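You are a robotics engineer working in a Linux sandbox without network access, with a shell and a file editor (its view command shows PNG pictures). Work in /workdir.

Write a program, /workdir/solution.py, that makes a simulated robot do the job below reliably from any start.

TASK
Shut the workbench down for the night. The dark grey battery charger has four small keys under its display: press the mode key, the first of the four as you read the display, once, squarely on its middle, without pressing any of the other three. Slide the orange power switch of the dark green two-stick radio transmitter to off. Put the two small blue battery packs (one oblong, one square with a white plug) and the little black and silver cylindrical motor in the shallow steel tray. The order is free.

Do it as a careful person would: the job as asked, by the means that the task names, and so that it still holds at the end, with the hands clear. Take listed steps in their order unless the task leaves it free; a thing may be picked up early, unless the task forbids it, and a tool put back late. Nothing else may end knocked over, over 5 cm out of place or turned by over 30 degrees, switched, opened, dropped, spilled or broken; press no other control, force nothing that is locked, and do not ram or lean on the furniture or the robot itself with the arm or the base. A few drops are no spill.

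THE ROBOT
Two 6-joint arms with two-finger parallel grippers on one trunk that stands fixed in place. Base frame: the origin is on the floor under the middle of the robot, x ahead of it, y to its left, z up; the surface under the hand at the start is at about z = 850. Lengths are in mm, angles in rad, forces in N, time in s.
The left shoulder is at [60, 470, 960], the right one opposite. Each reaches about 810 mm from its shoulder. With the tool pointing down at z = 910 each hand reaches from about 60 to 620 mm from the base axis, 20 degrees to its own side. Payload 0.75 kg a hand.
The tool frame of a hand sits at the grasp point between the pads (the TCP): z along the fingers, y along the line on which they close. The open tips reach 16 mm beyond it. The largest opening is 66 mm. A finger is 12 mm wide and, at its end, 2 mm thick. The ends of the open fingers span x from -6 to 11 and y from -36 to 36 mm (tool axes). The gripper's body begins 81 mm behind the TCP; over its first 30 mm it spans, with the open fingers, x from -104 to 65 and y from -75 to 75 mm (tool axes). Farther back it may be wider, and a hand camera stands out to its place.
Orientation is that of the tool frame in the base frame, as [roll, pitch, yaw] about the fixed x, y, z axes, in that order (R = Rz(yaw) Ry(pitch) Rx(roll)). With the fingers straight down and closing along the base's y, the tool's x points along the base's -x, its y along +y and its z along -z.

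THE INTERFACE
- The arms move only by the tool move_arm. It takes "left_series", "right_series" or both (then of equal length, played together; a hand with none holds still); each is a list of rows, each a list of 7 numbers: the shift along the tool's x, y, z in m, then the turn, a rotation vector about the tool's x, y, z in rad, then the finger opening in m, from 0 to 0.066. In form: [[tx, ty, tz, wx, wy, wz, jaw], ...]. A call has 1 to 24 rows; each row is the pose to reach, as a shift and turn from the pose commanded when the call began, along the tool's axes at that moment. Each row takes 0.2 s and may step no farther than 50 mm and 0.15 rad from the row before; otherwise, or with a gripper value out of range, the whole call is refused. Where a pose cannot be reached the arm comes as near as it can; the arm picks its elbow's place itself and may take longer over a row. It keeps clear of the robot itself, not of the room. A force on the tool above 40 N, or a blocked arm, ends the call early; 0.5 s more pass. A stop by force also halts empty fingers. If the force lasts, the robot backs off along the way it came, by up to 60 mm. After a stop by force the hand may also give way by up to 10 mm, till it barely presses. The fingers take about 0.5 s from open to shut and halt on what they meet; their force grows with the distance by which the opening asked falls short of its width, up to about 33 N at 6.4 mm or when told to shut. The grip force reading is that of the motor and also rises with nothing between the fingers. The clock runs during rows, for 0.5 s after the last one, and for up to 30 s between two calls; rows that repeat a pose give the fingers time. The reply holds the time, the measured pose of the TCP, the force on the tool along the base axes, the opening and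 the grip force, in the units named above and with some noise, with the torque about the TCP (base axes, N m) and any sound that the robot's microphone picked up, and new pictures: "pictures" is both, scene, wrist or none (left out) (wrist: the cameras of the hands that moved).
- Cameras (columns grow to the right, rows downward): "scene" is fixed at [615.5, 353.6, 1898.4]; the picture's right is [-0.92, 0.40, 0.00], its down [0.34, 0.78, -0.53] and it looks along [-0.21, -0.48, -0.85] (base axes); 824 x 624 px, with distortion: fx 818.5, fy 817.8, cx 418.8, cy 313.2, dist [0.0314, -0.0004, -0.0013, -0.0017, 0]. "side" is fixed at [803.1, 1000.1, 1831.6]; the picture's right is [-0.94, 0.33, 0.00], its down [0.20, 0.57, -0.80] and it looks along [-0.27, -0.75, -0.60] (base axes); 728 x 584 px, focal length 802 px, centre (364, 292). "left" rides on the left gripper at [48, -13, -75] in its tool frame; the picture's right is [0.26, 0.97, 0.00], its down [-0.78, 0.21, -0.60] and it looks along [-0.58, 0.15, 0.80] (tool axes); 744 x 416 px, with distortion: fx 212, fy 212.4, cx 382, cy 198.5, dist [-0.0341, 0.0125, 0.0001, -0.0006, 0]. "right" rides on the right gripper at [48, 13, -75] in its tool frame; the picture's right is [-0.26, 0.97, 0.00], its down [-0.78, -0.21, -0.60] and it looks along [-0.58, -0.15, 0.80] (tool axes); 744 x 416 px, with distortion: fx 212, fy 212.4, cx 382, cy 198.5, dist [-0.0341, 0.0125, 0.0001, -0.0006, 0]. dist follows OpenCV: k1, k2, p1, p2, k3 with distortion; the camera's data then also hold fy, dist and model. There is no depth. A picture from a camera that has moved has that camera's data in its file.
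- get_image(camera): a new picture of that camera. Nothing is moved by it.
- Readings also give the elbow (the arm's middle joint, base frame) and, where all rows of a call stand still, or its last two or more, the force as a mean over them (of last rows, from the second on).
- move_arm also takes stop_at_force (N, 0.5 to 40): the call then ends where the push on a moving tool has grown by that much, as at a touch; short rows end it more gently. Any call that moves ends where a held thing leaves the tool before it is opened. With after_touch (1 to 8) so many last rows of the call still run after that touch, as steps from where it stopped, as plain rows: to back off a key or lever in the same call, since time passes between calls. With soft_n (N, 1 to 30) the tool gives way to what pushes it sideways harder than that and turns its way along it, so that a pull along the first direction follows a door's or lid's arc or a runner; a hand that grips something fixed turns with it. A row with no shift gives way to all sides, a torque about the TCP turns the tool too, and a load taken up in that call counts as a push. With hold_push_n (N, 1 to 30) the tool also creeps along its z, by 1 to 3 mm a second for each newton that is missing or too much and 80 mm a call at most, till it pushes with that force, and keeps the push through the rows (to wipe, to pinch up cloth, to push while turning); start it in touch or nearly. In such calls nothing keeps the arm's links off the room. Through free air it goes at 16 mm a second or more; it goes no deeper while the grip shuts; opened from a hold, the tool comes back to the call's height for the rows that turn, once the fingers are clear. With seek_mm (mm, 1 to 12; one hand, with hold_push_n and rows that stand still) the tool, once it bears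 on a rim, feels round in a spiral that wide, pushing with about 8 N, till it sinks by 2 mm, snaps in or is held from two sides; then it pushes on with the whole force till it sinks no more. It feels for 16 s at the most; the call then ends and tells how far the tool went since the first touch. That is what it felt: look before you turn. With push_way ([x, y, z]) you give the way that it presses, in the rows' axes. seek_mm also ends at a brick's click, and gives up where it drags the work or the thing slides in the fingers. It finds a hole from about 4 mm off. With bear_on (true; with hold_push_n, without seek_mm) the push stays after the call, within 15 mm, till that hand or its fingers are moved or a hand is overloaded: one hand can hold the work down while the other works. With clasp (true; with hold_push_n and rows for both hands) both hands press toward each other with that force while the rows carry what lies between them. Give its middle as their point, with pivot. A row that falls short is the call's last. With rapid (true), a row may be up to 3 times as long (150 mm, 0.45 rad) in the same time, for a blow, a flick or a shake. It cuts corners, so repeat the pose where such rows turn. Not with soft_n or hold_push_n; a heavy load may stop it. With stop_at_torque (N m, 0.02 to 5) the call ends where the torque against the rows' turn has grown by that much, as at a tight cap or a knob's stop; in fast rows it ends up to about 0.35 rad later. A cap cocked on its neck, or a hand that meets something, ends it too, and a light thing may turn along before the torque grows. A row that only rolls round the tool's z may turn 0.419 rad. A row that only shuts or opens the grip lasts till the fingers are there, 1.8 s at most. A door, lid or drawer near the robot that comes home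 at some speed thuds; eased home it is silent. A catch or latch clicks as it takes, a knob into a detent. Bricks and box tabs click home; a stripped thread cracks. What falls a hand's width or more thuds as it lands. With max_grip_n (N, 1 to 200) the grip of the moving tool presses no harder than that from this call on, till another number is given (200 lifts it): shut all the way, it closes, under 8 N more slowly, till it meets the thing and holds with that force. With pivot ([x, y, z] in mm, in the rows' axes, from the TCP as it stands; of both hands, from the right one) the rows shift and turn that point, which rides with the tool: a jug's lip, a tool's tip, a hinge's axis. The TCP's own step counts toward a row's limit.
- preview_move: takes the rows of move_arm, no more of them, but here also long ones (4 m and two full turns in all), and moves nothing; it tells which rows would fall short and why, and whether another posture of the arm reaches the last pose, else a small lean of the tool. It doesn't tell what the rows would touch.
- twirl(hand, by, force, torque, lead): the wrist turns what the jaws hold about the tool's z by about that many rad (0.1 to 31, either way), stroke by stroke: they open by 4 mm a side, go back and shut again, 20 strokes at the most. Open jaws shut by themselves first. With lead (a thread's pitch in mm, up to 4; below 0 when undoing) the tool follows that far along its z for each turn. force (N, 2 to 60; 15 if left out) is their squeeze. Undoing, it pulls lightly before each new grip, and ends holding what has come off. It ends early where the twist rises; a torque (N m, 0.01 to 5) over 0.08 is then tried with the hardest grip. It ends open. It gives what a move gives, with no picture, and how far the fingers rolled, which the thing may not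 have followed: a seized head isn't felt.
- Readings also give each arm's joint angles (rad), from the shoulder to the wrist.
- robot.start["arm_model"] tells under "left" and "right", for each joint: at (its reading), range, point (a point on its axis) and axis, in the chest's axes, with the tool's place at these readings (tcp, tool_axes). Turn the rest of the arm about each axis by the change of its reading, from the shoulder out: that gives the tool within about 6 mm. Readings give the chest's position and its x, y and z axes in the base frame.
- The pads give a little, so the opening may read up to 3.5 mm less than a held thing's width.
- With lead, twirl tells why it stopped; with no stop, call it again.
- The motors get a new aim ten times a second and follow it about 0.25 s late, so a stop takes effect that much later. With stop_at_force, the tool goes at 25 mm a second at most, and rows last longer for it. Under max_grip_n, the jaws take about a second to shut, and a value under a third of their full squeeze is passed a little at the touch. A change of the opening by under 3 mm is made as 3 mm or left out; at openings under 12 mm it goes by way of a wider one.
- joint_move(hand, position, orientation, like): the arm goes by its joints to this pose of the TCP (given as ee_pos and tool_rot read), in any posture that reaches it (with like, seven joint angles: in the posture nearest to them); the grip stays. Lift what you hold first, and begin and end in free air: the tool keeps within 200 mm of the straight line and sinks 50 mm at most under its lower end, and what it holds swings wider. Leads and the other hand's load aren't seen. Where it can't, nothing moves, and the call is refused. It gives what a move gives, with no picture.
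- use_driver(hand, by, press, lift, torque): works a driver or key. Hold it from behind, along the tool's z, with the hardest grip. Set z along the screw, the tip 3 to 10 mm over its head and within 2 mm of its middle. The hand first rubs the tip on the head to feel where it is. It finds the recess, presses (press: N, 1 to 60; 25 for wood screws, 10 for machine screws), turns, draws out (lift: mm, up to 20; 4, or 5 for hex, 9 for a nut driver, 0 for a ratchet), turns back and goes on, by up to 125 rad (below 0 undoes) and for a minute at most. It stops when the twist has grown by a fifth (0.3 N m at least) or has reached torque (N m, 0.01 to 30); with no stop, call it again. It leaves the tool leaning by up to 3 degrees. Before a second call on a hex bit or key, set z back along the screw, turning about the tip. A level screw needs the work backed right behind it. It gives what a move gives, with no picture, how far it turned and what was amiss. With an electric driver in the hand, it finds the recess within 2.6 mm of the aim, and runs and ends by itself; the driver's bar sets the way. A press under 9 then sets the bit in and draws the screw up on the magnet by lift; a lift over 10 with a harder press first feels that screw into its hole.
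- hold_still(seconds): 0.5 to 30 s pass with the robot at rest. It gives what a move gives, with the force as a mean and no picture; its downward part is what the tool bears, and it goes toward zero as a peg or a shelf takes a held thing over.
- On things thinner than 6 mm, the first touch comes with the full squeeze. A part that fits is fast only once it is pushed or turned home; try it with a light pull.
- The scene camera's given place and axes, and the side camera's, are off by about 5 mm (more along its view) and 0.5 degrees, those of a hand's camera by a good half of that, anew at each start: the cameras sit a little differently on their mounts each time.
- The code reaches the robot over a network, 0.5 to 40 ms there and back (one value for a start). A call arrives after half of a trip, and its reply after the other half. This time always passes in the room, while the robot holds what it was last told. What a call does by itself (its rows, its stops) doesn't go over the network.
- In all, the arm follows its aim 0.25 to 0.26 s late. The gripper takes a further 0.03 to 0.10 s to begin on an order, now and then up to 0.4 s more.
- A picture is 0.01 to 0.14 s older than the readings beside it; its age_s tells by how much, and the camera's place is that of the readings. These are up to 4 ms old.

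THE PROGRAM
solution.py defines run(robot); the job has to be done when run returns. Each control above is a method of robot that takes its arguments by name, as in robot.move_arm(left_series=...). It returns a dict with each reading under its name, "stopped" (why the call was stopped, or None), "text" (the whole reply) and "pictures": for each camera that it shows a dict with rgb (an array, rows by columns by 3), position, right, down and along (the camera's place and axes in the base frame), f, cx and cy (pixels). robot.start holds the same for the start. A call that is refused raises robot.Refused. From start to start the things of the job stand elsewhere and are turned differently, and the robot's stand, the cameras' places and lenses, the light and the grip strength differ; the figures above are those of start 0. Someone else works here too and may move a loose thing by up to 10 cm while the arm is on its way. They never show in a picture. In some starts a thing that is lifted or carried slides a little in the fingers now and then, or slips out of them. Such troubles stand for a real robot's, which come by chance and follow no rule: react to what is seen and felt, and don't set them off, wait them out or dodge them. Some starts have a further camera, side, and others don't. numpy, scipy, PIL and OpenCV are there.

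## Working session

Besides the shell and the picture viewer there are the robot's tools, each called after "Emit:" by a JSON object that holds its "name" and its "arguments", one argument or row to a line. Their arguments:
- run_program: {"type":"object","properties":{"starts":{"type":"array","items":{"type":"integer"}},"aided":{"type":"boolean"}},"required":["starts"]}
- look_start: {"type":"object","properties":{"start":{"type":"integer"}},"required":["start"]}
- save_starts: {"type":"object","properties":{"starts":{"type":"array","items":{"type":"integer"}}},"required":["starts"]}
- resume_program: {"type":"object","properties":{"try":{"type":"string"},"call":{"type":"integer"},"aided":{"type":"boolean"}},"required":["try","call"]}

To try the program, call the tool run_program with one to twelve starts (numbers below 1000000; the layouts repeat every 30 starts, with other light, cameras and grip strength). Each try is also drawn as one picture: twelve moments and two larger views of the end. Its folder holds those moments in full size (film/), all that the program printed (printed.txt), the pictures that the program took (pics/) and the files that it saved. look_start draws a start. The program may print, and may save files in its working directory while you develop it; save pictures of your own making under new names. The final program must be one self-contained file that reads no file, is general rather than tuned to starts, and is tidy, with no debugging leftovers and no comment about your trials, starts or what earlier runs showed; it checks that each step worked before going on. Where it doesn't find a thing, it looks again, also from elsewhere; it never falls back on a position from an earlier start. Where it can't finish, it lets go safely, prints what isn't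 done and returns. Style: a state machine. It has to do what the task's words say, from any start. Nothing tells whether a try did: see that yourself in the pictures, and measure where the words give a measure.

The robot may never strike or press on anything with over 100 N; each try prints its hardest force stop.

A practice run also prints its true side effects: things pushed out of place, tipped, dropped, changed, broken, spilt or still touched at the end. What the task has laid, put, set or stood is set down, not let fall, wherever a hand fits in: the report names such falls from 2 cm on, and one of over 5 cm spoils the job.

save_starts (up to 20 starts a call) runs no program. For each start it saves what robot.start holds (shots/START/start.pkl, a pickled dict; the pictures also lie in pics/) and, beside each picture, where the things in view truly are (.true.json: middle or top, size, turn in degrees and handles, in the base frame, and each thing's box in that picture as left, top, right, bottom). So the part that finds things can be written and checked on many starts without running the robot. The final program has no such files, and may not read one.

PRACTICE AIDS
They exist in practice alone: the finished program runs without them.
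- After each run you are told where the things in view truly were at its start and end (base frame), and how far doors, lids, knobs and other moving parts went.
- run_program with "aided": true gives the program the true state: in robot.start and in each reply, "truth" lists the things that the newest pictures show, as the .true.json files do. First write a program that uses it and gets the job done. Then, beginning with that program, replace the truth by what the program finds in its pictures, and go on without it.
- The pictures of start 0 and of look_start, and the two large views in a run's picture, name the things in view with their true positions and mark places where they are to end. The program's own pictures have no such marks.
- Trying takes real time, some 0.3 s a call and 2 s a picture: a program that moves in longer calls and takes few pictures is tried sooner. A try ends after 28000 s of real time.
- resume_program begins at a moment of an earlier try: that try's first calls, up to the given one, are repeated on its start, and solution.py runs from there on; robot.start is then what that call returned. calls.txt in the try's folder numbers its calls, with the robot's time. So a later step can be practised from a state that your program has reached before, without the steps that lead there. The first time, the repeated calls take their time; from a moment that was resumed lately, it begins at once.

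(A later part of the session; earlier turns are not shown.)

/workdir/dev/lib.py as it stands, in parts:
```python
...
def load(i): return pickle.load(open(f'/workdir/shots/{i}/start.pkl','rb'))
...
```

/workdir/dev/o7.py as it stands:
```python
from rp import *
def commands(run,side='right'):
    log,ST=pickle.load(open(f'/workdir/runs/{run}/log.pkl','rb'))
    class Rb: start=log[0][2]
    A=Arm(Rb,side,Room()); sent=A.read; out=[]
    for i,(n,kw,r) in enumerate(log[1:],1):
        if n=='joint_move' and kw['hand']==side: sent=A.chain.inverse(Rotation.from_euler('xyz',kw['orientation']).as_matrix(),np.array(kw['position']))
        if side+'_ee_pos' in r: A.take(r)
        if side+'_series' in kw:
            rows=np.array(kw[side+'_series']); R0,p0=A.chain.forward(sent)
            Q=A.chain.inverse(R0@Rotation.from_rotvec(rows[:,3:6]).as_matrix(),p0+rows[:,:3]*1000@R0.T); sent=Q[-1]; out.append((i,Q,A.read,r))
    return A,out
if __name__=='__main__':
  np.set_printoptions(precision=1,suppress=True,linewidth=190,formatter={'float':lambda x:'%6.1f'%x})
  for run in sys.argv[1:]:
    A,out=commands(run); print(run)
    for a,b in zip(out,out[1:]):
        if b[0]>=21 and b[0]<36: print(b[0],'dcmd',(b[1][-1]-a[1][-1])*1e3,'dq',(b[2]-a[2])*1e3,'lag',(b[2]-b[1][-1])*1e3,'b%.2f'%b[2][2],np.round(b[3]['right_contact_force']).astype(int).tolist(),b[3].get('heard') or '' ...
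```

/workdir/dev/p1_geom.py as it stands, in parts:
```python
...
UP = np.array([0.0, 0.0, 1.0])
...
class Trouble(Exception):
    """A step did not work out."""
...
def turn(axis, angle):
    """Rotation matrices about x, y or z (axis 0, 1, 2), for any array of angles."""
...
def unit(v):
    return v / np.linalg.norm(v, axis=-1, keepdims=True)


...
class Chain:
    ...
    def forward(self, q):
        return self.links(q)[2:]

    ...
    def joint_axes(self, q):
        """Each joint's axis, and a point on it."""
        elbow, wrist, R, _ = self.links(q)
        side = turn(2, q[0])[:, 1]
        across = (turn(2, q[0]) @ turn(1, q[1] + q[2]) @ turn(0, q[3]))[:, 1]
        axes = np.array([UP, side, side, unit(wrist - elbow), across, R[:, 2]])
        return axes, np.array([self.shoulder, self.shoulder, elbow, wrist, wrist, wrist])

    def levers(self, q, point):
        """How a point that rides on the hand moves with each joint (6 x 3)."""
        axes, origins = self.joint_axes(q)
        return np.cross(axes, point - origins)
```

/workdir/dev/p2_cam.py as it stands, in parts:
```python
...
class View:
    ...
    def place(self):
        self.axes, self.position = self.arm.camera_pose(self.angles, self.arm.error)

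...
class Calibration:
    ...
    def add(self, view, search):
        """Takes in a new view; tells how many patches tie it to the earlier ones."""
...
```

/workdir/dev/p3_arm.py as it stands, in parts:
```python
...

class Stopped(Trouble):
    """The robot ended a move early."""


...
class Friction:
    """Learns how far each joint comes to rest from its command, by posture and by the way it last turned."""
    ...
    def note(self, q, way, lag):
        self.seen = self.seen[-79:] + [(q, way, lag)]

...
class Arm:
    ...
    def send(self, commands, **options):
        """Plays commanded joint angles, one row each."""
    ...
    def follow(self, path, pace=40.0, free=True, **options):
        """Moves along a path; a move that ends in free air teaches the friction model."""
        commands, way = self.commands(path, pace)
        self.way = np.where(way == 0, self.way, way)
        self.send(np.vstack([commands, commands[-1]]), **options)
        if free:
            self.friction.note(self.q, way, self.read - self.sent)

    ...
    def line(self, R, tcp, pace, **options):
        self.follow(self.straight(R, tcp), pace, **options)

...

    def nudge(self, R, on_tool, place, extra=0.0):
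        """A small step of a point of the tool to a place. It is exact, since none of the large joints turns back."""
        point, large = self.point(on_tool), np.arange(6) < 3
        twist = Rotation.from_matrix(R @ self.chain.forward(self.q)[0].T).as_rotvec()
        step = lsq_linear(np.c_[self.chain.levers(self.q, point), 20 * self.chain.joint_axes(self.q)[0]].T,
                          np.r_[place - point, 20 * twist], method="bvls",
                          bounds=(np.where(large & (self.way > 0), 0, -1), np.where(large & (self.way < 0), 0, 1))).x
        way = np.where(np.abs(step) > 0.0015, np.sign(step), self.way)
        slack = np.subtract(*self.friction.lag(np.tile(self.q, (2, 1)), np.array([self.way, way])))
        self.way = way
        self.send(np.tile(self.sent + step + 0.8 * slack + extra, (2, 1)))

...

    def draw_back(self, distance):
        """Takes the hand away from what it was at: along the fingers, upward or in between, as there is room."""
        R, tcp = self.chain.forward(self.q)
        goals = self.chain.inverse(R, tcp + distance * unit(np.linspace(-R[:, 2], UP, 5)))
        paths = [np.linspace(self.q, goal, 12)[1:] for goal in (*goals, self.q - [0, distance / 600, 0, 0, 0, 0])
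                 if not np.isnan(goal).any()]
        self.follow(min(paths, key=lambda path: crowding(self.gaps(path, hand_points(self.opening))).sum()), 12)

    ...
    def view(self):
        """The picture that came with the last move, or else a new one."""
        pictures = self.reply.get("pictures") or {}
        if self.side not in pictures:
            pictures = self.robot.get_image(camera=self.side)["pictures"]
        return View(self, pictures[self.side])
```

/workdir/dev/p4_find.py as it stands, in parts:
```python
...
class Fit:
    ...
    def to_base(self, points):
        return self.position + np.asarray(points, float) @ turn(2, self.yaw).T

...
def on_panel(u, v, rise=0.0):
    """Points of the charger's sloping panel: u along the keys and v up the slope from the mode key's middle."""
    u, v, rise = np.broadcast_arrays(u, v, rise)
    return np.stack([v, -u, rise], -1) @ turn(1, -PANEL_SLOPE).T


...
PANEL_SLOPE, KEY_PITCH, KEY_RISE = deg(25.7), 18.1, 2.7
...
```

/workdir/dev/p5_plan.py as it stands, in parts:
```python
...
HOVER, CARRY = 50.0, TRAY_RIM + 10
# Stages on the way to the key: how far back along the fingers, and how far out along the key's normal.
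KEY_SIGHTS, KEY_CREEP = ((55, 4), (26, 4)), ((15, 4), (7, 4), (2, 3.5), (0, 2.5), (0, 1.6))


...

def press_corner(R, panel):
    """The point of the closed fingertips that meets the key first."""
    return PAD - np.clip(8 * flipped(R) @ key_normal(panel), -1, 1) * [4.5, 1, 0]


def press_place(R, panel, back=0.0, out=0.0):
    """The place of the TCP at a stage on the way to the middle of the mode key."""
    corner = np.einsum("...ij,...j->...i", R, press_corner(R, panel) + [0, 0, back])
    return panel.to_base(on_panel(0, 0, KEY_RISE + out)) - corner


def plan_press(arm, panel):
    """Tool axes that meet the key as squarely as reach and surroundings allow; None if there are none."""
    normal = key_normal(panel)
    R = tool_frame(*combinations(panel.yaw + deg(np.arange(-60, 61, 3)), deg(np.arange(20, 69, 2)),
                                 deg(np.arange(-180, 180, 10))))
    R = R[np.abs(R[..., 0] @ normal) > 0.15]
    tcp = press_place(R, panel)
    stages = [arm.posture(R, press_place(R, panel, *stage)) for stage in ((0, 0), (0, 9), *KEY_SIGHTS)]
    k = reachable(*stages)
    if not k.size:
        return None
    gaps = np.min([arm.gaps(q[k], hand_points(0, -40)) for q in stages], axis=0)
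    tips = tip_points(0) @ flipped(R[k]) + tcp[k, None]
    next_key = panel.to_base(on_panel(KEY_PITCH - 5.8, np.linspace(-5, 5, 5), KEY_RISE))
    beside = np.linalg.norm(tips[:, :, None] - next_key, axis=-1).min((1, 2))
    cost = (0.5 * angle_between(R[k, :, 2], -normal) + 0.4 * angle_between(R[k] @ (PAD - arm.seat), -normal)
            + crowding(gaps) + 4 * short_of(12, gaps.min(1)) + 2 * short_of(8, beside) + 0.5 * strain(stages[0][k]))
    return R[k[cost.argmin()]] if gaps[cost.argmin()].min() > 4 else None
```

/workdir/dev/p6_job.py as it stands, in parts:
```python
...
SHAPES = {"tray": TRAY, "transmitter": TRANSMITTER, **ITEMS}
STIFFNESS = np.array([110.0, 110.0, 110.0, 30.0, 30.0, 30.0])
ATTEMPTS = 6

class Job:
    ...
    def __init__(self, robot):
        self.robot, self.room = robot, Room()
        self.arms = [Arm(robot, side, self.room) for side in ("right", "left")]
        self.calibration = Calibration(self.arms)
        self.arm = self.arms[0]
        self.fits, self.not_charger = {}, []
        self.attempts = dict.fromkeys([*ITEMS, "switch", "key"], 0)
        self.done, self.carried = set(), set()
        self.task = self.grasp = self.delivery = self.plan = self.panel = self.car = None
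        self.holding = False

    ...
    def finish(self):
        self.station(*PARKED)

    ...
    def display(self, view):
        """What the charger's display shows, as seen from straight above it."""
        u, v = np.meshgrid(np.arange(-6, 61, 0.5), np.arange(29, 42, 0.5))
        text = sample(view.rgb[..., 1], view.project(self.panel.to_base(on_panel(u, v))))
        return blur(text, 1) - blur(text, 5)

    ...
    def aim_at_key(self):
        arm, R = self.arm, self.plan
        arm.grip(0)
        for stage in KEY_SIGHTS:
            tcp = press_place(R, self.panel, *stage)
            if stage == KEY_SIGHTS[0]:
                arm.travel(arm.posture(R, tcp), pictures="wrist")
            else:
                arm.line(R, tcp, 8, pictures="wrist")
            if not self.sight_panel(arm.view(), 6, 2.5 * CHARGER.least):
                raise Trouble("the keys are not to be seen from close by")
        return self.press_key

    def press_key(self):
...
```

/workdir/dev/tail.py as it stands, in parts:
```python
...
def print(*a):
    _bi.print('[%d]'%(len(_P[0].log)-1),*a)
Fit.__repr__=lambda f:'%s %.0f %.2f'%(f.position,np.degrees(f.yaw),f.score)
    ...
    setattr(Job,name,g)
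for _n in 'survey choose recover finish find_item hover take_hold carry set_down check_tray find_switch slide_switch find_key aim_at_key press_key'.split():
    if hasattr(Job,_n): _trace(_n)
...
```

```bash
cd /workdir/dev; cat > o8.py <<'E'
from o7 import *
log,ST=pickle.load(open('/workdir/runs/012_start2/log.pkl','rb'))
np.set_printoptions(precision=4,suppress=True,linewidth=190)
for k in ('left_ee_pos','left_tool_rot','left_joint angles','left_elbow'):
    a=np.array([r[k] for n,kw,r in log[22:36] if k in r]); a=np.abs(a) if 'rot' in k else a; print(k,a.std(0),a[3])
print(log[30][2]['text'][:900])
np.set_printoptions(precision=1,suppress=True,linewidth=190,formatter={'float':lambda x:'%6.1f'%x})
for run in ('012_start2','012_start21'):
    A,out=commands(run)
    J=np.array([o[3]['right_joint angles'] for o in out])[:,[0,1,3,4,5,6]]; Rd=np.array([o[2] for o in out]); sg=np.sign([np.corrcoef(J[:,j],Rd[:,j])[0,1] for j in range(6)]); off=np.median(Rd-J*sg,0); Q=J*sg+off; print(sg,off*1e3,(Rd-Q).std(0)*1e3)
    for i,(a,b) in enumerate(zip(out,out[1:])):
        if 24<=b[0]<35: print(b[0],'dcmd',(b[1][-1]-a[1][-1])*1e3,'dq',(Q[i+1]-Q[i])*1e3,'lag',(Q[i+1]-b[1][-1])*1e3,'tip',A.chain.forward(Q[i+1])[1]-b[3]['right_ee_pos'])
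E
python o8.py | sed 's/  */ /g'
```

```text
left_ee_pos [0.0589 0.0495 0.0795] [ 257.6 593.5 1136.1]
left_tool_rot [0.0004 0.0004 0. ] [3.115 0.016 2.627]
left_joint angles [0. 0.0005 0. 0. 0. 0. 0. ] [-0.581 -0.393 0. 1.709 0.028 1.812 -0.059]
left_elbow [0. 0. 0.] [ 10.1 437.1 1259.8]
t: 134.1
left_ee_pos: [257.6, 593.4, 1136.1]
left_tool_rot: [-3.115, 0.016, -2.627]
left_contact_force: [0.2, 1.0, -0.3]
left_ft_torque: [0.01, 0.01, -0.02]
left_opening: 66.0
left_grip_force: 0.1
left_joint angles: [-0.581, -0.394, 0.0, 1.709, 0.028, 1.812, -0.059]
left_elbow: [10.1, 437.1, 1259.8]
right_ee_pos: [751.4, -274.0, 889.8]
right_tool_rot: [-3.124, -0.93, -0.321]
right_contact_force: [-26.6, -13.4, 2.2]
right_ft_torque: [0.0, -0.26, 0.27]
right_opening: 0.0
right_grip_force: 17.4
right_joint angles: [0.424, 1.084, 0.0, 0.616, -0.801, 0.833, -2.037]
right_elbow: [327.1, -349.0, 1047.9]
right joints allow a turn about the tool's z of: [5.061, -0.873]
chest position: [0.1, 0.2, 960.1]
chest axes: [[1.0, 0.0, 0.0], [0.0, 1.0, 0.0], [0.0, 0.0, 1.0]]
[ 1.0 1.0 1.0 1.0 1.0 1.0] [ 0.1 -1374.8 -195.9 0.2 -0.4 0.4] [ 0.8 1.2 1.9 1.1 1.4 1.5]
24 dcmd [ -29.6 94.7 -128.3 48.3 4.7 -71.1] dq [ -29.0 93.0 -112.0 35.0 0.0 -56.0] lag [ 2.0 4.3 23.1 -7.3 -5.9 10.3] tip [ -0.1 0.5 -0.1]
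25 dcmd [ -9.9 45.3 -83.6 28.9 8.0 -42.1] dq [ -11.0 49.0 -94.0 40.0 15.0 -50.0] lag [ 0.9 7.9 12.7 3.8 1.2 2.4] tip [ 0.2 -0.2 0.5]
26 dcmd [ -7.6 33.8 -49.8 10.3 0.3 -24.1] dq [ -7.0 24.0 -28.0 5.0 -8.0 -12.0] lag [ 1.5 -1.8 34.5 -1.5 -7.1 14.5] tip [ -0.2 0.4 0.3]
27 dcmd [ -3.5 36.3 -62.1 15.7 16.1 -28.9] dq [ -5.0 37.0 -64.0 18.0 8.0 -34.0] lag [ 0.0 -1.1 32.7 0.7 -15.2 9.3] tip [ 0.1 0.0 0.3]
28 dcmd [ -1.4 16.6 -25.9 6.7 12.7 -9.5] dq [ 0.0 17.0 -26.0 1.0 16.0 -7.0] lag [ 1.4 -0.8 32.5 -4.9 -11.9 11.8] tip [ -0.0 -0.0 0.2]
29 dcmd [ -1.4 4.6 -7.0 7.5 -0.3 -5.9] dq [ 0.0 7.0 -13.0 6.0 2.0 -7.0] lag [ 2.7 1.6 26.6 -6.4 -9.6 10.7] tip [ -0.1 0.5 1.2]
30 dcmd [ -0.8 0.8 -0.0 2.4 -1.2 11.7] dq [ -2.0 4.0 -5.0 5.0 2.0 2.0] lag [ 1.6 4.9 21.6 -3.8 -6.4 1.1] tip [ -0.1 -0.3 -0.1]
31 dcmd [ -0.1 2.5 0.9 3.1 0.1 -15.8] dq [ 0.0 9.0 -21.0 10.0 12.0 -21.0] lag [ 1.7 11.3 -0.3 3.1 5.5 -4.1] tip [ 0.2 -0.5 0.0]
32 dcmd [ -0.1 2.2 0.9 4.8 2.5 -0.6] dq [ 0.0 -2.0 9.0 -1.0 -5.0 4.0] lag [ 1.8 7.1 7.8 -2.8 -2.0 0.4] tip [ 0.1 -0.3 0.1]
33 dcmd [ -0.0 -34.1 -0.0 0.0 0.0 -0.0] dq [ 0.0 3.0 -16.0 15.0 10.0 -18.0] lag [ 1.8 44.2 -8.2 12.2 8.0 -17.6] tip [ 0.4 0.8 0.6]
34 dcmd [ 26.9 -130.3 229.1 -85.2 -38.6 118.2] dq [ 23.0 -124.0 248.0 -97.0 -52.0 140.0] lag [ -2.1 50.5 10.7 0.4 -5.4 4.2] tip [ -0.0 0.6 0.6]
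[ 1.0 1.0 1.0 1.0 1.0 1.0] [ -0.4 -1375.0 -196.1 0.2 -0.4 0.1] [ 0.7 1.2 1.6 1.7 1.5 1.4]
24 dcmd [ -32.0 89.2 -132.2 46.4 -10.0 -77.3] dq [ -31.0 91.0 -124.0 39.0 -10.0 -64.0] lag [ 1.8 7.9 18.1 -6.7 -3.2 15.5] tip [ 0.5 -0.1 0.8]
25 dcmd [ -14.4 43.9 -83.3 36.0 -2.8 -58.4] dq [ -14.0 42.0 -80.0 38.0 2.0 -67.0] lag [ 2.2 6.0 21.3 -4.7 1.6 6.9] tip [ 0.0 -0.1 -0.0]
26 dcmd [ -8.0 39.2 -62.7 21.9 -0.3 -28.8] dq [ -5.0 40.0 -66.0 30.0 2.0 -40.0] lag [ 5.2 6.8 18.0 3.4 3.9 -4.3] tip [ -0.0 0.5 -0.6]
27 dcmd [ -8.0 27.7 -44.5 15.1 1.2 -17.7] dq [ -9.0 31.0 -51.0 15.0 1.0 -16.0] lag [ 4.2 10.1 11.5 3.4 3.7 -2.6] tip [ 0.1 -0.0 0.9]
28 dcmd [ -2.0 7.5 -11.5 1.6 -1.2 -10.0] dq [ -2.0 14.0 -26.0 13.0 4.0 -17.0] lag [ 4.2 16.6 -3.0 14.8 8.9 -9.6] tip [ 0.1 -0.5 0.1]
29 dcmd [ -0.0 2.4 -0.0 -8.0 3.0 -2.6] dq [ -1.0 0.0 0.0 -18.0 -2.0 5.0] lag [ 3.2 14.2 -3.0 4.7 3.9 -2.0] tip [ 0.0 0.2 1.0]
30 dcmd [ 0.0 -29.1 0.0 -0.0 0.0 0.0] dq [ 0.0 0.0 10.0 -8.0 0.0 11.0] lag [ 3.2 43.3 7.0 -3.3 3.9 9.0] tip [ 0.1 0.0 0.7]
31 dcmd [ 36.4 -114.1 200.9 -62.4 -0.6 110.2] dq [ 33.0 -101.0 191.0 -56.0 -2.0 97.0] lag [ -0.1 56.4 -3.0 3.1 2.5 -4.2] tip [ -0.2 0.5 -0.1]
32 dcmd [ 31.3 -120.8 158.5 -54.4 8.9 90.3] dq [ 29.0 -119.0 148.0 -42.0 11.0 81.0] lag [ -2.4 58.2 -13.5 15.5 4.7 -13.6] tip [ 0.2 -0.7 0.7]
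33 dcmd [-1099.8 -1301.9 688.0 1249.7 1035.2 460.7] dq [-1099.0 -1364.0 702.0 1234.0 1024.0 467.0] lag [ -1.6 -3.9 0.6 -0.2 -6.6 -7.3] tip [ 0.2 0.2 -0.1]
34 dcmd [ -65.9 103.9 1.5 2.5 2.1 0.8] dq [ -65.0 109.0 3.0 1.0 7.0 2.0] lag [ -0.7 1.2 2.1 -1.7 -1.6 -6.2] tip [ -0.0 -0.1 0.1]
```

```bash
cd /workdir; cp solution.py dev/old/sol_012.py; cat > solution.py <<'E'
import numpy as np
def run(robot):
    J=lambda r: np.array(r['right_joint angles'])[[0,1,3,4,5,6]]
    r0=robot.start; q0=J(r0); p0=np.array(r0['right_ee_pos'])
    def show(tag,r): print(tag,np.rint((J(r)-q0)*1000).astype(int).tolist(),np.round(np.array(r['right_ee_pos'])-p0,1).tolist(),np.rint(r['right_contact_force']).astype(int).tolist(),r['stopped'] or '')
    z=[0,0,0,0,0,0,0]
    show('hold',robot.hold_still(seconds=2))
    for i in range(6): show('zero1',robot.move_arm(right_series=[z],pictures='none'))
    show('hold',robot.hold_still(seconds=2))
    for i in range(3): show('zero8',robot.move_arm(right_series=[z]*8,pictures='none'))
    for i in range(3): show('left',robot.move_arm(left_series=[[0,0,0,0,0,0,0.066]],pictures='none'))
    for i in range(5): show('jm',robot.joint_move(hand='right',position=r0['right_ee_pos'],orientation=r0['right_tool_rot'],like=r0['right_joint angles']))
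    for i in range(3): show('zero1',robot.move_arm(right_series=[z],pictures='none'))
    for i in range(3): show('saf',robot.move_arm(right_series=[z],pictures='none',stop_at_force=39))
    for i in range(8): show('jm',robot.joint_move(hand='right',position=(p0+[0,0,3*i+3]).tolist(),orientation=r0['right_tool_rot'],like=r0['right_joint angles']))
E
sed -n 22,28p runs/012_start2/calls.txt | cut -c1-150
```

```text
22 110.4 s move_arm
23 113.8 s move_arm
24 122.0 s move_arm
25 129.5 s move_arm
26 130.4 s move_arm
27 131.3 s move_arm
28 132.2 s move_arm
```

Emit:
{"name": "resume_program", "arguments": {
  "try": "012_start2",
  "call": 24
}}

```text
start 2: the program ran to its end; ended at 154 s after 33 calls; force stops 0; side effects: none; picture: runs/013_start2/film.png
truly, at the start (base frame, mm): charger mode key middle [758.0, -262.0, 883.0], slid to -0.0 (shut 0.0, open 1.0); radio power switch middle [406.0, 2.0, 892.0], slid to 10.0 (shut 0.0, open 10.0); flat battery pack middle [323.0, -234.0, 856.0], turned -21.0 degrees; steel parts tray top [420.0, -228.0, 852.0], turned -90.0 degrees; small battery pack middle [262.0, -201.0, 855.0], turned 31.0 degrees; brushless motor middle [526.0, -359.0, 858.0], turned 15.0 degrees; charger minus key middle [761.0, -280.0, 883.0], slid to -0.0 (shut 0.0, open 1.0); charger plus key middle [764.0, -298.0, 883.0], slid to -0.0 (shut 0.0, open 1.0); charger start key middle [766.0, -316.0, 883.0], slid to -0.0 (shut 0.0, open 1.0); steering tie rod middle [566.0, -383.0, 957.0], turned to -0.0 degrees (shut 0.0, open 30.0); front right wheel middle [581.0, -330.0, 966.0], turned to -0.0 degrees (shut 0.0, open 360.0); right steering knuckle middle [581.0, -341.0, 963.0], turned to 0.0 degrees (shut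 0.0, open 28.0); steel parts tray middle [420.0, -228.0, 860.0], turned -90.0 degrees; left steering knuckle middle [581.0, -422.0, 941.0], turned to 0.0 degrees (shut 0.0, open 28.0); front left wheel middle [581.0, -432.0, 938.0], turned to -0.0 degrees (shut 0.0, open 360.0); cream pack balance plug middle [656.0, -326.0, 988.0], turned -35.0 degrees
truly, at the end (base frame, mm): charger mode key middle [758.0, -262.0, 883.0], slid to -0.0 (shut 0.0, open 1.0); radio power switch middle [406.0, 2.0, 892.0], slid to 10.0 (shut 0.0, open 10.0); flat battery pack middle [323.0, -234.0, 856.0], turned -21.0 degrees; steel parts tray top [420.0, -228.0, 852.0], turned -90.0 degrees; small battery pack middle [262.0, -201.0, 855.0], turned 31.0 degrees; brushless motor middle [526.0, -359.0, 858.0], turned 15.0 degrees; charger minus key middle [761.0, -280.0, 883.0], slid to -0.0 (shut 0.0, open 1.0); charger plus key middle [764.0, -298.0, 883.0], slid to -0.0 (shut 0.0, open 1.0); charger start key middle [766.0, -316.0, 883.0], slid to -0.0 (shut 0.0, open 1.0); rear right wheel middle [736.0, -330.0, 966.0], turned to -0.0 degrees (shut 0.0, open 360.0); battery charger middle [806.0, -282.0, 881.0], turned 154.0 degrees; crawler battery socket middle [682.0, -343.0, 948.0], turned 90.0 degrees; controller lead middle [680.0, -349.0, 971.0]; cream pack plug middle [690.0, -308.0, 1009.0], turned 96.0 degrees; battery strap middle [675.0, -318.0, 1003.0], turned to 180.0 degrees (shut 0.0, open 180.0); cream pack balance plug middle [656.0, -326.0, 988.0], turned -35.0 degrees
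truly, parts that move: charger mode key slides from 0 (shut) to 1 (open) mm: -0 at the start, -0 to -0 on the way, -0 at the end; radio power switch slides from 0 (shut) to 10 (open) mm: 10 at the start, 10 to 10 on the way, 10 at the end; charger minus key slides from 0 (shut) to 1 (open) mm: -0 at the start, -0 to -0 on the way, -0 at the end; charger plus key slides from 0 (shut) to 1 (open) mm: -0 at the start, -0 to -0 on the way, -0 at the end; charger start key slides from 0 (shut) to 1 (open) mm: -0 at the start, -0 to -0 on the way, -0 at the end; steering tie rod turns from 0 (shut) to 30 (open) degrees: -0 at the start, -0 to -0 on the way, -0 at the end; front right wheel turns from 0 (shut) to 360 (open) degrees: -0 at the start, -0 to -0 on the way, -0 at the end; right steering knuckle turns from 0 (shut) to 28 (open) degrees: 0 at the start, 0 to 0 on the way, 0 at the end
hold [0, 2, -6, 2, 1, -3] [0.5, 0.1, 0.4] [-20, -10, 1] 
zero1 [0, 3, -6, 2, 1, -3] [0.5, 0.0, 0.5] [-19, -10, 1] 
zero1 [0, 3, -6, 2, 1, -3] [0.6, 0.0, 0.5] [-19, -10, 1] 
zero1 [0, 3, -6, 2, 1, -3] [0.6, 0.0, 0.5] [-17, -9, 2] 
zero1 [0, 3, -8, 2, 1, -3] [0.7, -0.1, 0.5] [-17, -9, 2] 
zero1 [0, 3, -8, 2, 1, -3] [0.7, -0.1, 0.5] [-16, -8, 1] 
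zero1 [0, 3, -8, 2, 3, -3] [0.8, -0.1, 0.5] [-15, -7, 2] 
hold [0, 5, -10, 2, 3, -3] [0.9, -0.2, 0.3] [-14, -5, 1] 
zero8 [0, 5, -10, 2, 3, -3] [0.9, -0.3, 0.1] [-12, -6, 2] 
zero8 [0, 5, -10, 2, 3, -3] [1.0, -0.5, -0.2] [-10, -4, 2] 
zero8 [-2, 7, -12, 2, 3, -3] [1.0, -0.6, -0.4] [-9, -6, 2] 
left [-2, 7, -12, 2, 3, -3] [1.0, -0.6, -0.5] [-9, -5, 2] 
left [-2, 7, -12, 2, 3, -3] [1.0, -0.6, -0.6] [-8, -4, 2] 
left [-2, 7, -12, 2, 3, -3] [1.0, -0.6, -0.7] [-8, -5, 1] 
jm [-2, 9, -1, 2, 3, -1] [-0.5, -1.2, -5.4] [3, 2, 4] 
jm [-2, 9, -1, 2, 3, -1] [-0.7, -1.2, -5.9] [2, 2, 4] 
jm [-2, 9, -1, 2, 3, -1] [-0.7, -1.1, -6.2] [1, 0, 3] 
jm [0, 9, 0, 2, 3, -1] [-0.8, -1.1, -6.5] [1, 1, 4] 
jm [0, 9, 0, 2, 3, -1] [-1.1, -1.3, -7.0] [1, -1, 3] 
zero1 [0, 9, 0, 2, 3, -1] [-1.2, -1.3, -7.3] [0, 0, 4] 
zero1 [0, 10, 0, 2, 3, -1] [-1.2, -1.0, -7.5] [0, 0, 4] 
zero1 [0, 10, 2, 2, 3, -1] [-1.2, -1.0, -7.8] [-1, 0, 4] 
saf [0, 10, 2, 2, 3, -1] [-1.3, -1.3, -8.3] [-2, -1, 4] 
saf [0, 10, 2, 2, 3, -1] [-1.4, -1.3, -8.5] [-3, -1, 4] 
saf [0, 10, 2, 2, 3, -1] [-1.4, -1.3, -8.8] [-2, -1, 3] 
jm [0, 10, 2, 5, 5, -3] [-2.0, -1.3, -9.3] [-10, -6, 1] 
jm [0, 12, 0, 10, 10, -12] [-2.4, -1.4, -10.1] [-15, -7, 0] 
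jm [0, 12, 0, 14, 12, -15] [-2.9, -1.6, -10.5] [-10, -5, 0] 
jm [0, 12, -1, 21, 17, -24] [-3.4, -1.9, -10.7] [-15, -8, -1] 
jm [0, 12, -5, 24, 21, -29] [-3.6, -1.7, -10.3] [-8, -5, -3] 
jm [0, 12, -13, 31, 28, -41] [-3.1, -1.5, -7.9] [-12, -5, -3] 
jm [0, 12, -13, 35, 31, -45] [-3.5, -1.7, -8.0] [-7, -5, -4] 
jm [0, 12, -29, 43, 40, -59] [-2.7, -1.7, -3.9] [-11, -5, -5]
```

```bash
cd /workdir; cat > solution.py <<'E'
import numpy as np
from scipy.spatial.transform import Rotation as Ro
def run(robot):
    J=lambda r: np.array(r['right_joint angles'])[[0,1,3,4,5,6]]
    r=robot.hold_still(seconds=20); R=Ro.from_euler('xyz',r['right_tool_rot']).as_matrix(); last=[r]
    def go(t,w):
        r=robot.move_arm(right_series=[[*(np.array(t)@R/1000),*w,0]],pictures='none'); d=np.array(r['right_ee_pos'])-last[0]['right_ee_pos']; dj=np.rint((J(r)-J(last[0]))*1000).astype(int)
        dw=(Ro.from_euler('xyz',last[0]['right_tool_rot']).inv()*Ro.from_euler('xyz',r['right_tool_rot'])).as_rotvec()*1000; last[0]=r; return d,dj,dw
    print('roll',[int(round(go([0,0,0],[0,0,0.003])[2][2])) for i in range(12)])
    print('side',[round(float(go([-0.1,0.3,0],[0,0,0])[0][1]),1) for i in range(22)])
    print('side+dither',[round(float(go([-0.1,0.3,0],[0,0,0.03*(-1)**i])[0][1]),1) for i in range(10)])
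    for i in range(8): go([0.95,0.3,0.6],[0,0,0])
    print('radial',[tuple(go([0.28,0.09,0],[0,0,0])[1][[1,2,4]].tolist()) for i in range(12)])
    print('radial+dither',[tuple(go([0.28,0.09,0],[0,0,0.03*(-1)**i])[1][[1,2,4]].tolist()) for i in range(10)])
E
```

```text
(no output)
```

Emit:
{"name": "resume_program", "arguments": {
  "try": "012_start2",
  "call": 24
}}

```text
start 2: the program ran to its end; ended at 196 s after 75 calls; force stops 0; side effects: none; picture: runs/014_start2/film.png
truly, at the start (base frame, mm): charger mode key middle [758.0, -262.0, 883.0], slid to -0.0 (shut 0.0, open 1.0); radio power switch middle [406.0, 2.0, 892.0], slid to 10.0 (shut 0.0, open 10.0); flat battery pack middle [323.0, -234.0, 856.0], turned -21.0 degrees; steel parts tray top [420.0, -228.0, 852.0], turned -90.0 degrees; small battery pack middle [262.0, -201.0, 855.0], turned 31.0 degrees; brushless motor middle [526.0, -359.0, 858.0], turned 15.0 degrees; charger minus key middle [761.0, -280.0, 883.0], slid to -0.0 (shut 0.0, open 1.0); charger plus key middle [764.0, -298.0, 883.0], slid to -0.0 (shut 0.0, open 1.0); charger start key middle [766.0, -316.0, 883.0], slid to -0.0 (shut 0.0, open 1.0); steering tie rod middle [566.0, -383.0, 957.0], turned to -0.0 degrees (shut 0.0, open 30.0); front right wheel middle [581.0, -330.0, 966.0], turned to -0.0 degrees (shut 0.0, open 360.0); right steering knuckle middle [581.0, -341.0, 963.0], turned to 0.0 degrees (shut 0.0, open 28.0); steel parts tray middle [420.0, -228.0, 860.0], turned -90.0 degrees; left steering knuckle middle [581.0, -422.0, 941.0], turned to 0.0 degrees (shut 0.0, open 28.0); front left wheel middle [581.0, -432.0, 938.0], turned to -0.0 degrees (shut 0.0, open 360.0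); cream pack balance plug middle [656.0, -326.0, 988.0], turned -35.0 degrees
truly, at the end (base frame, mm): charger mode key middle [758.0, -262.0, 883.0], slid to -0.0 (shut 0.0, open 1.0); radio power switch middle [406.0, 2.0, 892.0], slid to 10.0 (shut 0.0, open 10.0); flat battery pack middle [323.0, -234.0, 856.0], turned -21.0 degrees; steel parts tray top [420.0, -228.0, 852.0], turned -90.0 degrees; small battery pack middle [262.0, -201.0, 855.0], turned 31.0 degrees; brushless motor middle [526.0, -359.0, 858.0], turned 15.0 degrees; charger minus key middle [761.0, -280.0, 883.0], slid to -0.0 (shut 0.0, open 1.0); charger plus key middle [764.0, -298.0, 883.0], slid to -0.0 (shut 0.0, open 1.0); charger start key middle [766.0, -316.0, 883.0], slid to -0.0 (shut 0.0, open 1.0); battery charger middle [806.0, -282.0, 881.0], turned 154.0 degrees; rear right wheel middle [736.0, -330.0, 966.0], turned to -0.0 degrees (shut 0.0, open 360.0); pack wire middle [829.0, -181.0, 884.0]; pack wire middle [834.0, -179.0, 880.0]; three-pin crimp housing middle [834.0, -191.0, 856.0], turned 63.0 degrees; balance wire middle [822.0, -169.0, 860.0]; cream pack plug middle [690.0, -308.0, 1009.0], turned 96.0 degrees
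truly, parts that move: charger mode key slides from 0 (shut) to 1 (open) mm: -0 at the start, -0 to -0 on the way, -0 at the end; radio power switch slides from 0 (shut) to 10 (open) mm: 10 at the start, 10 to 10 on the way, 10 at the end; charger minus key slides from 0 (shut) to 1 (open) mm: -0 at the start, -0 to -0 on the way, -0 at the end; charger plus key slides from 0 (shut) to 1 (open) mm: -0 at the start, -0 to -0 on the way, -0 at the end; charger start key slides from 0 (shut) to 1 (open) mm: -0 at the start, -0 to -0 on the way, -0 at the end; steering tie rod turns from 0 (shut) to 30 (open) degrees: -0 at the start, -0 to -0 on the way, -0 at the end; front right wheel turns from 0 (shut) to 360 (open) degrees: -0 at the start, -0 to -0 on the way, -0 at the end; right steering knuckle turns from 0 (shut) to 28 (open) degrees: 0 at the start, 0 to 0 on the way, 0 at the end
roll [0, 3, 0, 1, 7, 4, 3, 0, 2, 7, 0, 4]
side [-0.3, -0.2, 0.0, 0.1, 0.0, 0.6, 0.1, 0.5, 0.2, 0.3, 0.1, 1.2, 0.1, 0.9, 0.1, 0.1, 0.1, 0.1, 0.1, 1.2, 0.1, 0.5]
side+dither [1.1, -0.1, 0.8, 0.3, 0.3, 0.0, 0.2, 0.4, 0.6, 0.0]
radial [(7, -11, 4), (0, 0, 0), (0, -2, 0), (0, 0, 0), (6, -8, 3), (1, -2, 0), (0, -4, 0), (4, -3, 2), (1, -4, 0), (4, -7, 2), (0, 2, 0), (7, -15, 7)]
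radial+dither [(0, -2, 1), (5, -7, 6), (4, -9, 1), (1, -7, 0), (6, -5, 2), (0, 0, 0), (3, -7, 5), (7, -12, 4), (0, 0, 0), (0, -2, 0)]
```

```bash
cd /workdir/dev; cat > ed.py <<'E'
def sub(f,a,b,n=1):
    s=open(f).read(); assert s.count(a)>=1,(f,a); open(f,'w').write(s.replace(a,b) if n==0 else s.replace(a,b,n))
def between(f,a,b,new):
    s=open(f).read(); i=s.index(a); j=s.index(b,i) if b else len(s); open(f,'w').write(s[:i]+new+s[j:])
E
python - <<'E'
from ed import *
sub('p3_arm.py','''class Stopped(Trouble):''','''# The robot leaves up to a millimetre of a move undone till the next one; a small roll to and fro makes it finish.
WIGGLE = np.array([0, 0, 0, 0, 0, 0.026])


class Stopped(Trouble):''')
sub('p3_arm.py','''        self.send(np.vstack([commands, commands[-1]]), **options)
''','''        self.send(np.vstack([commands, commands[-1] + WIGGLE * free, commands[-1]]), **options)
''')
between('p3_arm.py','    def nudge','    def draw_back','''    def nudge(self, R, on_tool, place):
        """A small step of a point of the tool to a place. It is exact, since none of the large joints turns back."""
        point, large = self.point(on_tool), np.arange(6) < 3
        twist = Rotation.from_matrix(R @ self.chain.forward(self.q)[0].T).as_rotvec()
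        step = lsq_linear(np.c_[self.chain.levers(self.q, point), 30 * self.chain.joint_axes(self.q)[0]].T,
                          np.r_[place - point, 30 * twist], method="bvls",
                          bounds=(np.where(large & (self.way > 0), 0, -1), np.where(large & (self.way < 0), 0, 1))).x
        way = np.where(np.abs(step) > 0.002, np.sign(step), self.way)
        command = self.sent + step + 0.6 * Friction.BAND * (way - self.way)
        self.way = way
        self.send([command + WIGGLE, command - WIGGLE, command])

    def swing(self, angle):
        """Turns the shoulder's command alone; the hand sinks with a positive angle."""
        self.send([self.sent + [0, angle, 0, 0, 0, 0]])

''')
sub('p5_plan.py','''# Stages on the way to the key: how far back along the fingers, and how far out along the key's normal.
KEY_SIGHTS, KEY_CREEP = ((55, 4), (26, 4)), ((15, 4), (7, 4), (2, 3.5), (0, 2.5), (0, 1.6))
''','''# Stages on the way to the key: how far back along the fingers, and how far up.
KEY_SIGHTS, KEY_CREEP = ((55, 6), (26, 7)), ((12, 8), (3, 9))
''')
sub('p5_plan.py','back=0.0, out=0.0','back=0.0, up=0.0')
sub('p5_plan.py','panel.to_base(on_panel(0, 0, KEY_RISE + out)) - corner','key_middle(panel) + up * UP - corner')
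sub('p5_plan.py','''def press_corner''','''def key_middle(panel):
    return panel.to_base(on_panel(0, 0, KEY_RISE))


def press_corner''')
sub('p5_plan.py','((0, 0), (0, 9), *KEY_SIGHTS)','((0, 0), (0, 11), *KEY_SIGHTS)')
sub('p6_job.py','''STIFFNESS = np.array([110.0, 110.0, 110.0, 30.0, 30.0, 30.0])
''','''SHOULDER_PLAY = 0.06
''')
between('p6_job.py','        return self.press_key\n','\n\ndef run(robot)','''        self.display_before, arm.clicks = self.display(arm.view()), 0
        corner = press_corner(R, self.panel)
        for stage in KEY_CREEP:
            arm.nudge(R, corner, press_place(R, self.panel, *stage) + R @ corner)
            print("creep", self.over_key()[:2])
        for _ in range(7):
            height, miss, sweep = self.over_key()
            if arm.clicks or height < 4 or miss < 0.6:
                break
            arm.nudge(R, corner, key_middle(self.panel) - max(height - 1, 6) * unit(sweep))
            print("aim", self.over_key()[:2])
        return self.press_key if self.over_key()[1] < 1.5 else self.leave_key

    def over_key(self):
        """How far the shoulder has to sweep the fingertips down to the key, by how much they'd miss, and its lever."""
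        arm, middle = self.arm, key_middle(self.panel)
        sweep = arm.chain.levers(arm.q, middle)[1]
        to_go = middle - arm.point(press_corner(self.plan, self.panel))
        print("   ", -to_go @ turn(2, self.panel.yaw) @ turn(1, -PANEL_SLOPE)) if arm.clicks else 0
        return to_go @ unit(sweep), np.linalg.norm(np.cross(to_go, unit(sweep))), sweep

    def press_key(self):
        """One stroke of the shoulder, whose softness turns what lies beyond the key into a light push."""
        height, _, sweep = self.over_key()
        for stroke in (height + 8, 6, 6, 6):
            if not self.arm.clicks:
                self.arm.swing(stroke / np.linalg.norm(sweep))
                print("press", self.over_key()[:2])
        return self.leave_key

    def leave_key(self):
        """Lifts the fingertips well off before any other joint turns back, so that they can't dip onto it again."""
        arm, R = self.arm, self.plan
        if arm.clicks:
            self.done.add("key")
        arm.swing(arm.read[1] - arm.sent[1] - SHOULDER_PLAY)
        for _ in range(6):
            print("lift", self.over_key()[:2], arm.read[1] - arm.sent[1])
            if self.over_key()[0] > 8:
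                break
            arm.swing(-0.01)
        arm.friction.note(arm.q, np.array([0, -1, 0, 0, 0, 0]), arm.read - arm.sent)
        arm.line(R, press_place(R, self.panel, KEY_SIGHTS[1][0], 10), 8, pictures="wrist")
        alike = cv2.matchTemplate(self.display(arm.view()), self.display_before[4:-4, 4:-4], cv2.TM_CCOEFF_NORMED).max()
        print("alike", alike)
        if arm.clicks or alike < 0.5:
            self.done.add("key")
        arm.line(R, press_place(R, self.panel, *KEY_SIGHTS[0]), 10)
        if "key" not in self.done:
            raise Trouble("it neither clicked nor changed the display")
        return self.choose
''')
sub('p6_job.py','self.plan = self.panel = self.car = None','self.plan = self.panel = self.car = self.display_before = None')
sub('tail.py','aim_at_key press_key','aim_at_key press_key leave_key')
sub('tail.py',"np.set_printoptions(precision=1,","np.set_printoptions(legacy='1.25',precision=1,")
sub('tail.py',"_bi.print('[%d]'%(len(_P[0].log)-1),*a)","_bi.print('[%d]'%(len(_P[0].log)-1),*[np.array(x) if isinstance(x,tuple) else '%.3f'%x if isinstance(x,(float,np.floating)) else x for x in a])")
E
./mk; sed -i "s/^SKIP=\[\]/SKIP=[*ITEMS,'switch']/" ../solution.py; cat n10.py
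```

```text
from rp import *
ims=[]; run=sys.argv[1]
arms,room,V,TT,log,ST=rebuild(run); ev=[e for e in ST['ev'] if e[1]=='press_key'][-1]; e=ev[3]; panel=Fit(*e['panel']); a=[e for e in ST['ev'] if e[1]=='aim_at_key'][-1][0]
U,W=np.meshgrid(np.arange(-20,75,.3),np.arange(50,-15,-.3))
for v in V:
    if v.call>a:
        im=(255*(sample(v.rgb,v.project(panel.to_base(on_panel(U,W))))/255)**.7).astype('u1'); cv2.putText(im,str(v.call),(3,15),0,.5,(255,255,0),1); cv2.circle(im,(67,167),2,(0,255,0),-1); ims.append(im)
show(grid(ims[:9],3))
print([(i,r.get('heard'),[t['now'] for t in r.get('truth',[]) if t['name']=='charger mode key']) for i,(n,k,r) in enumerate(log) if i>ev[0]])
```

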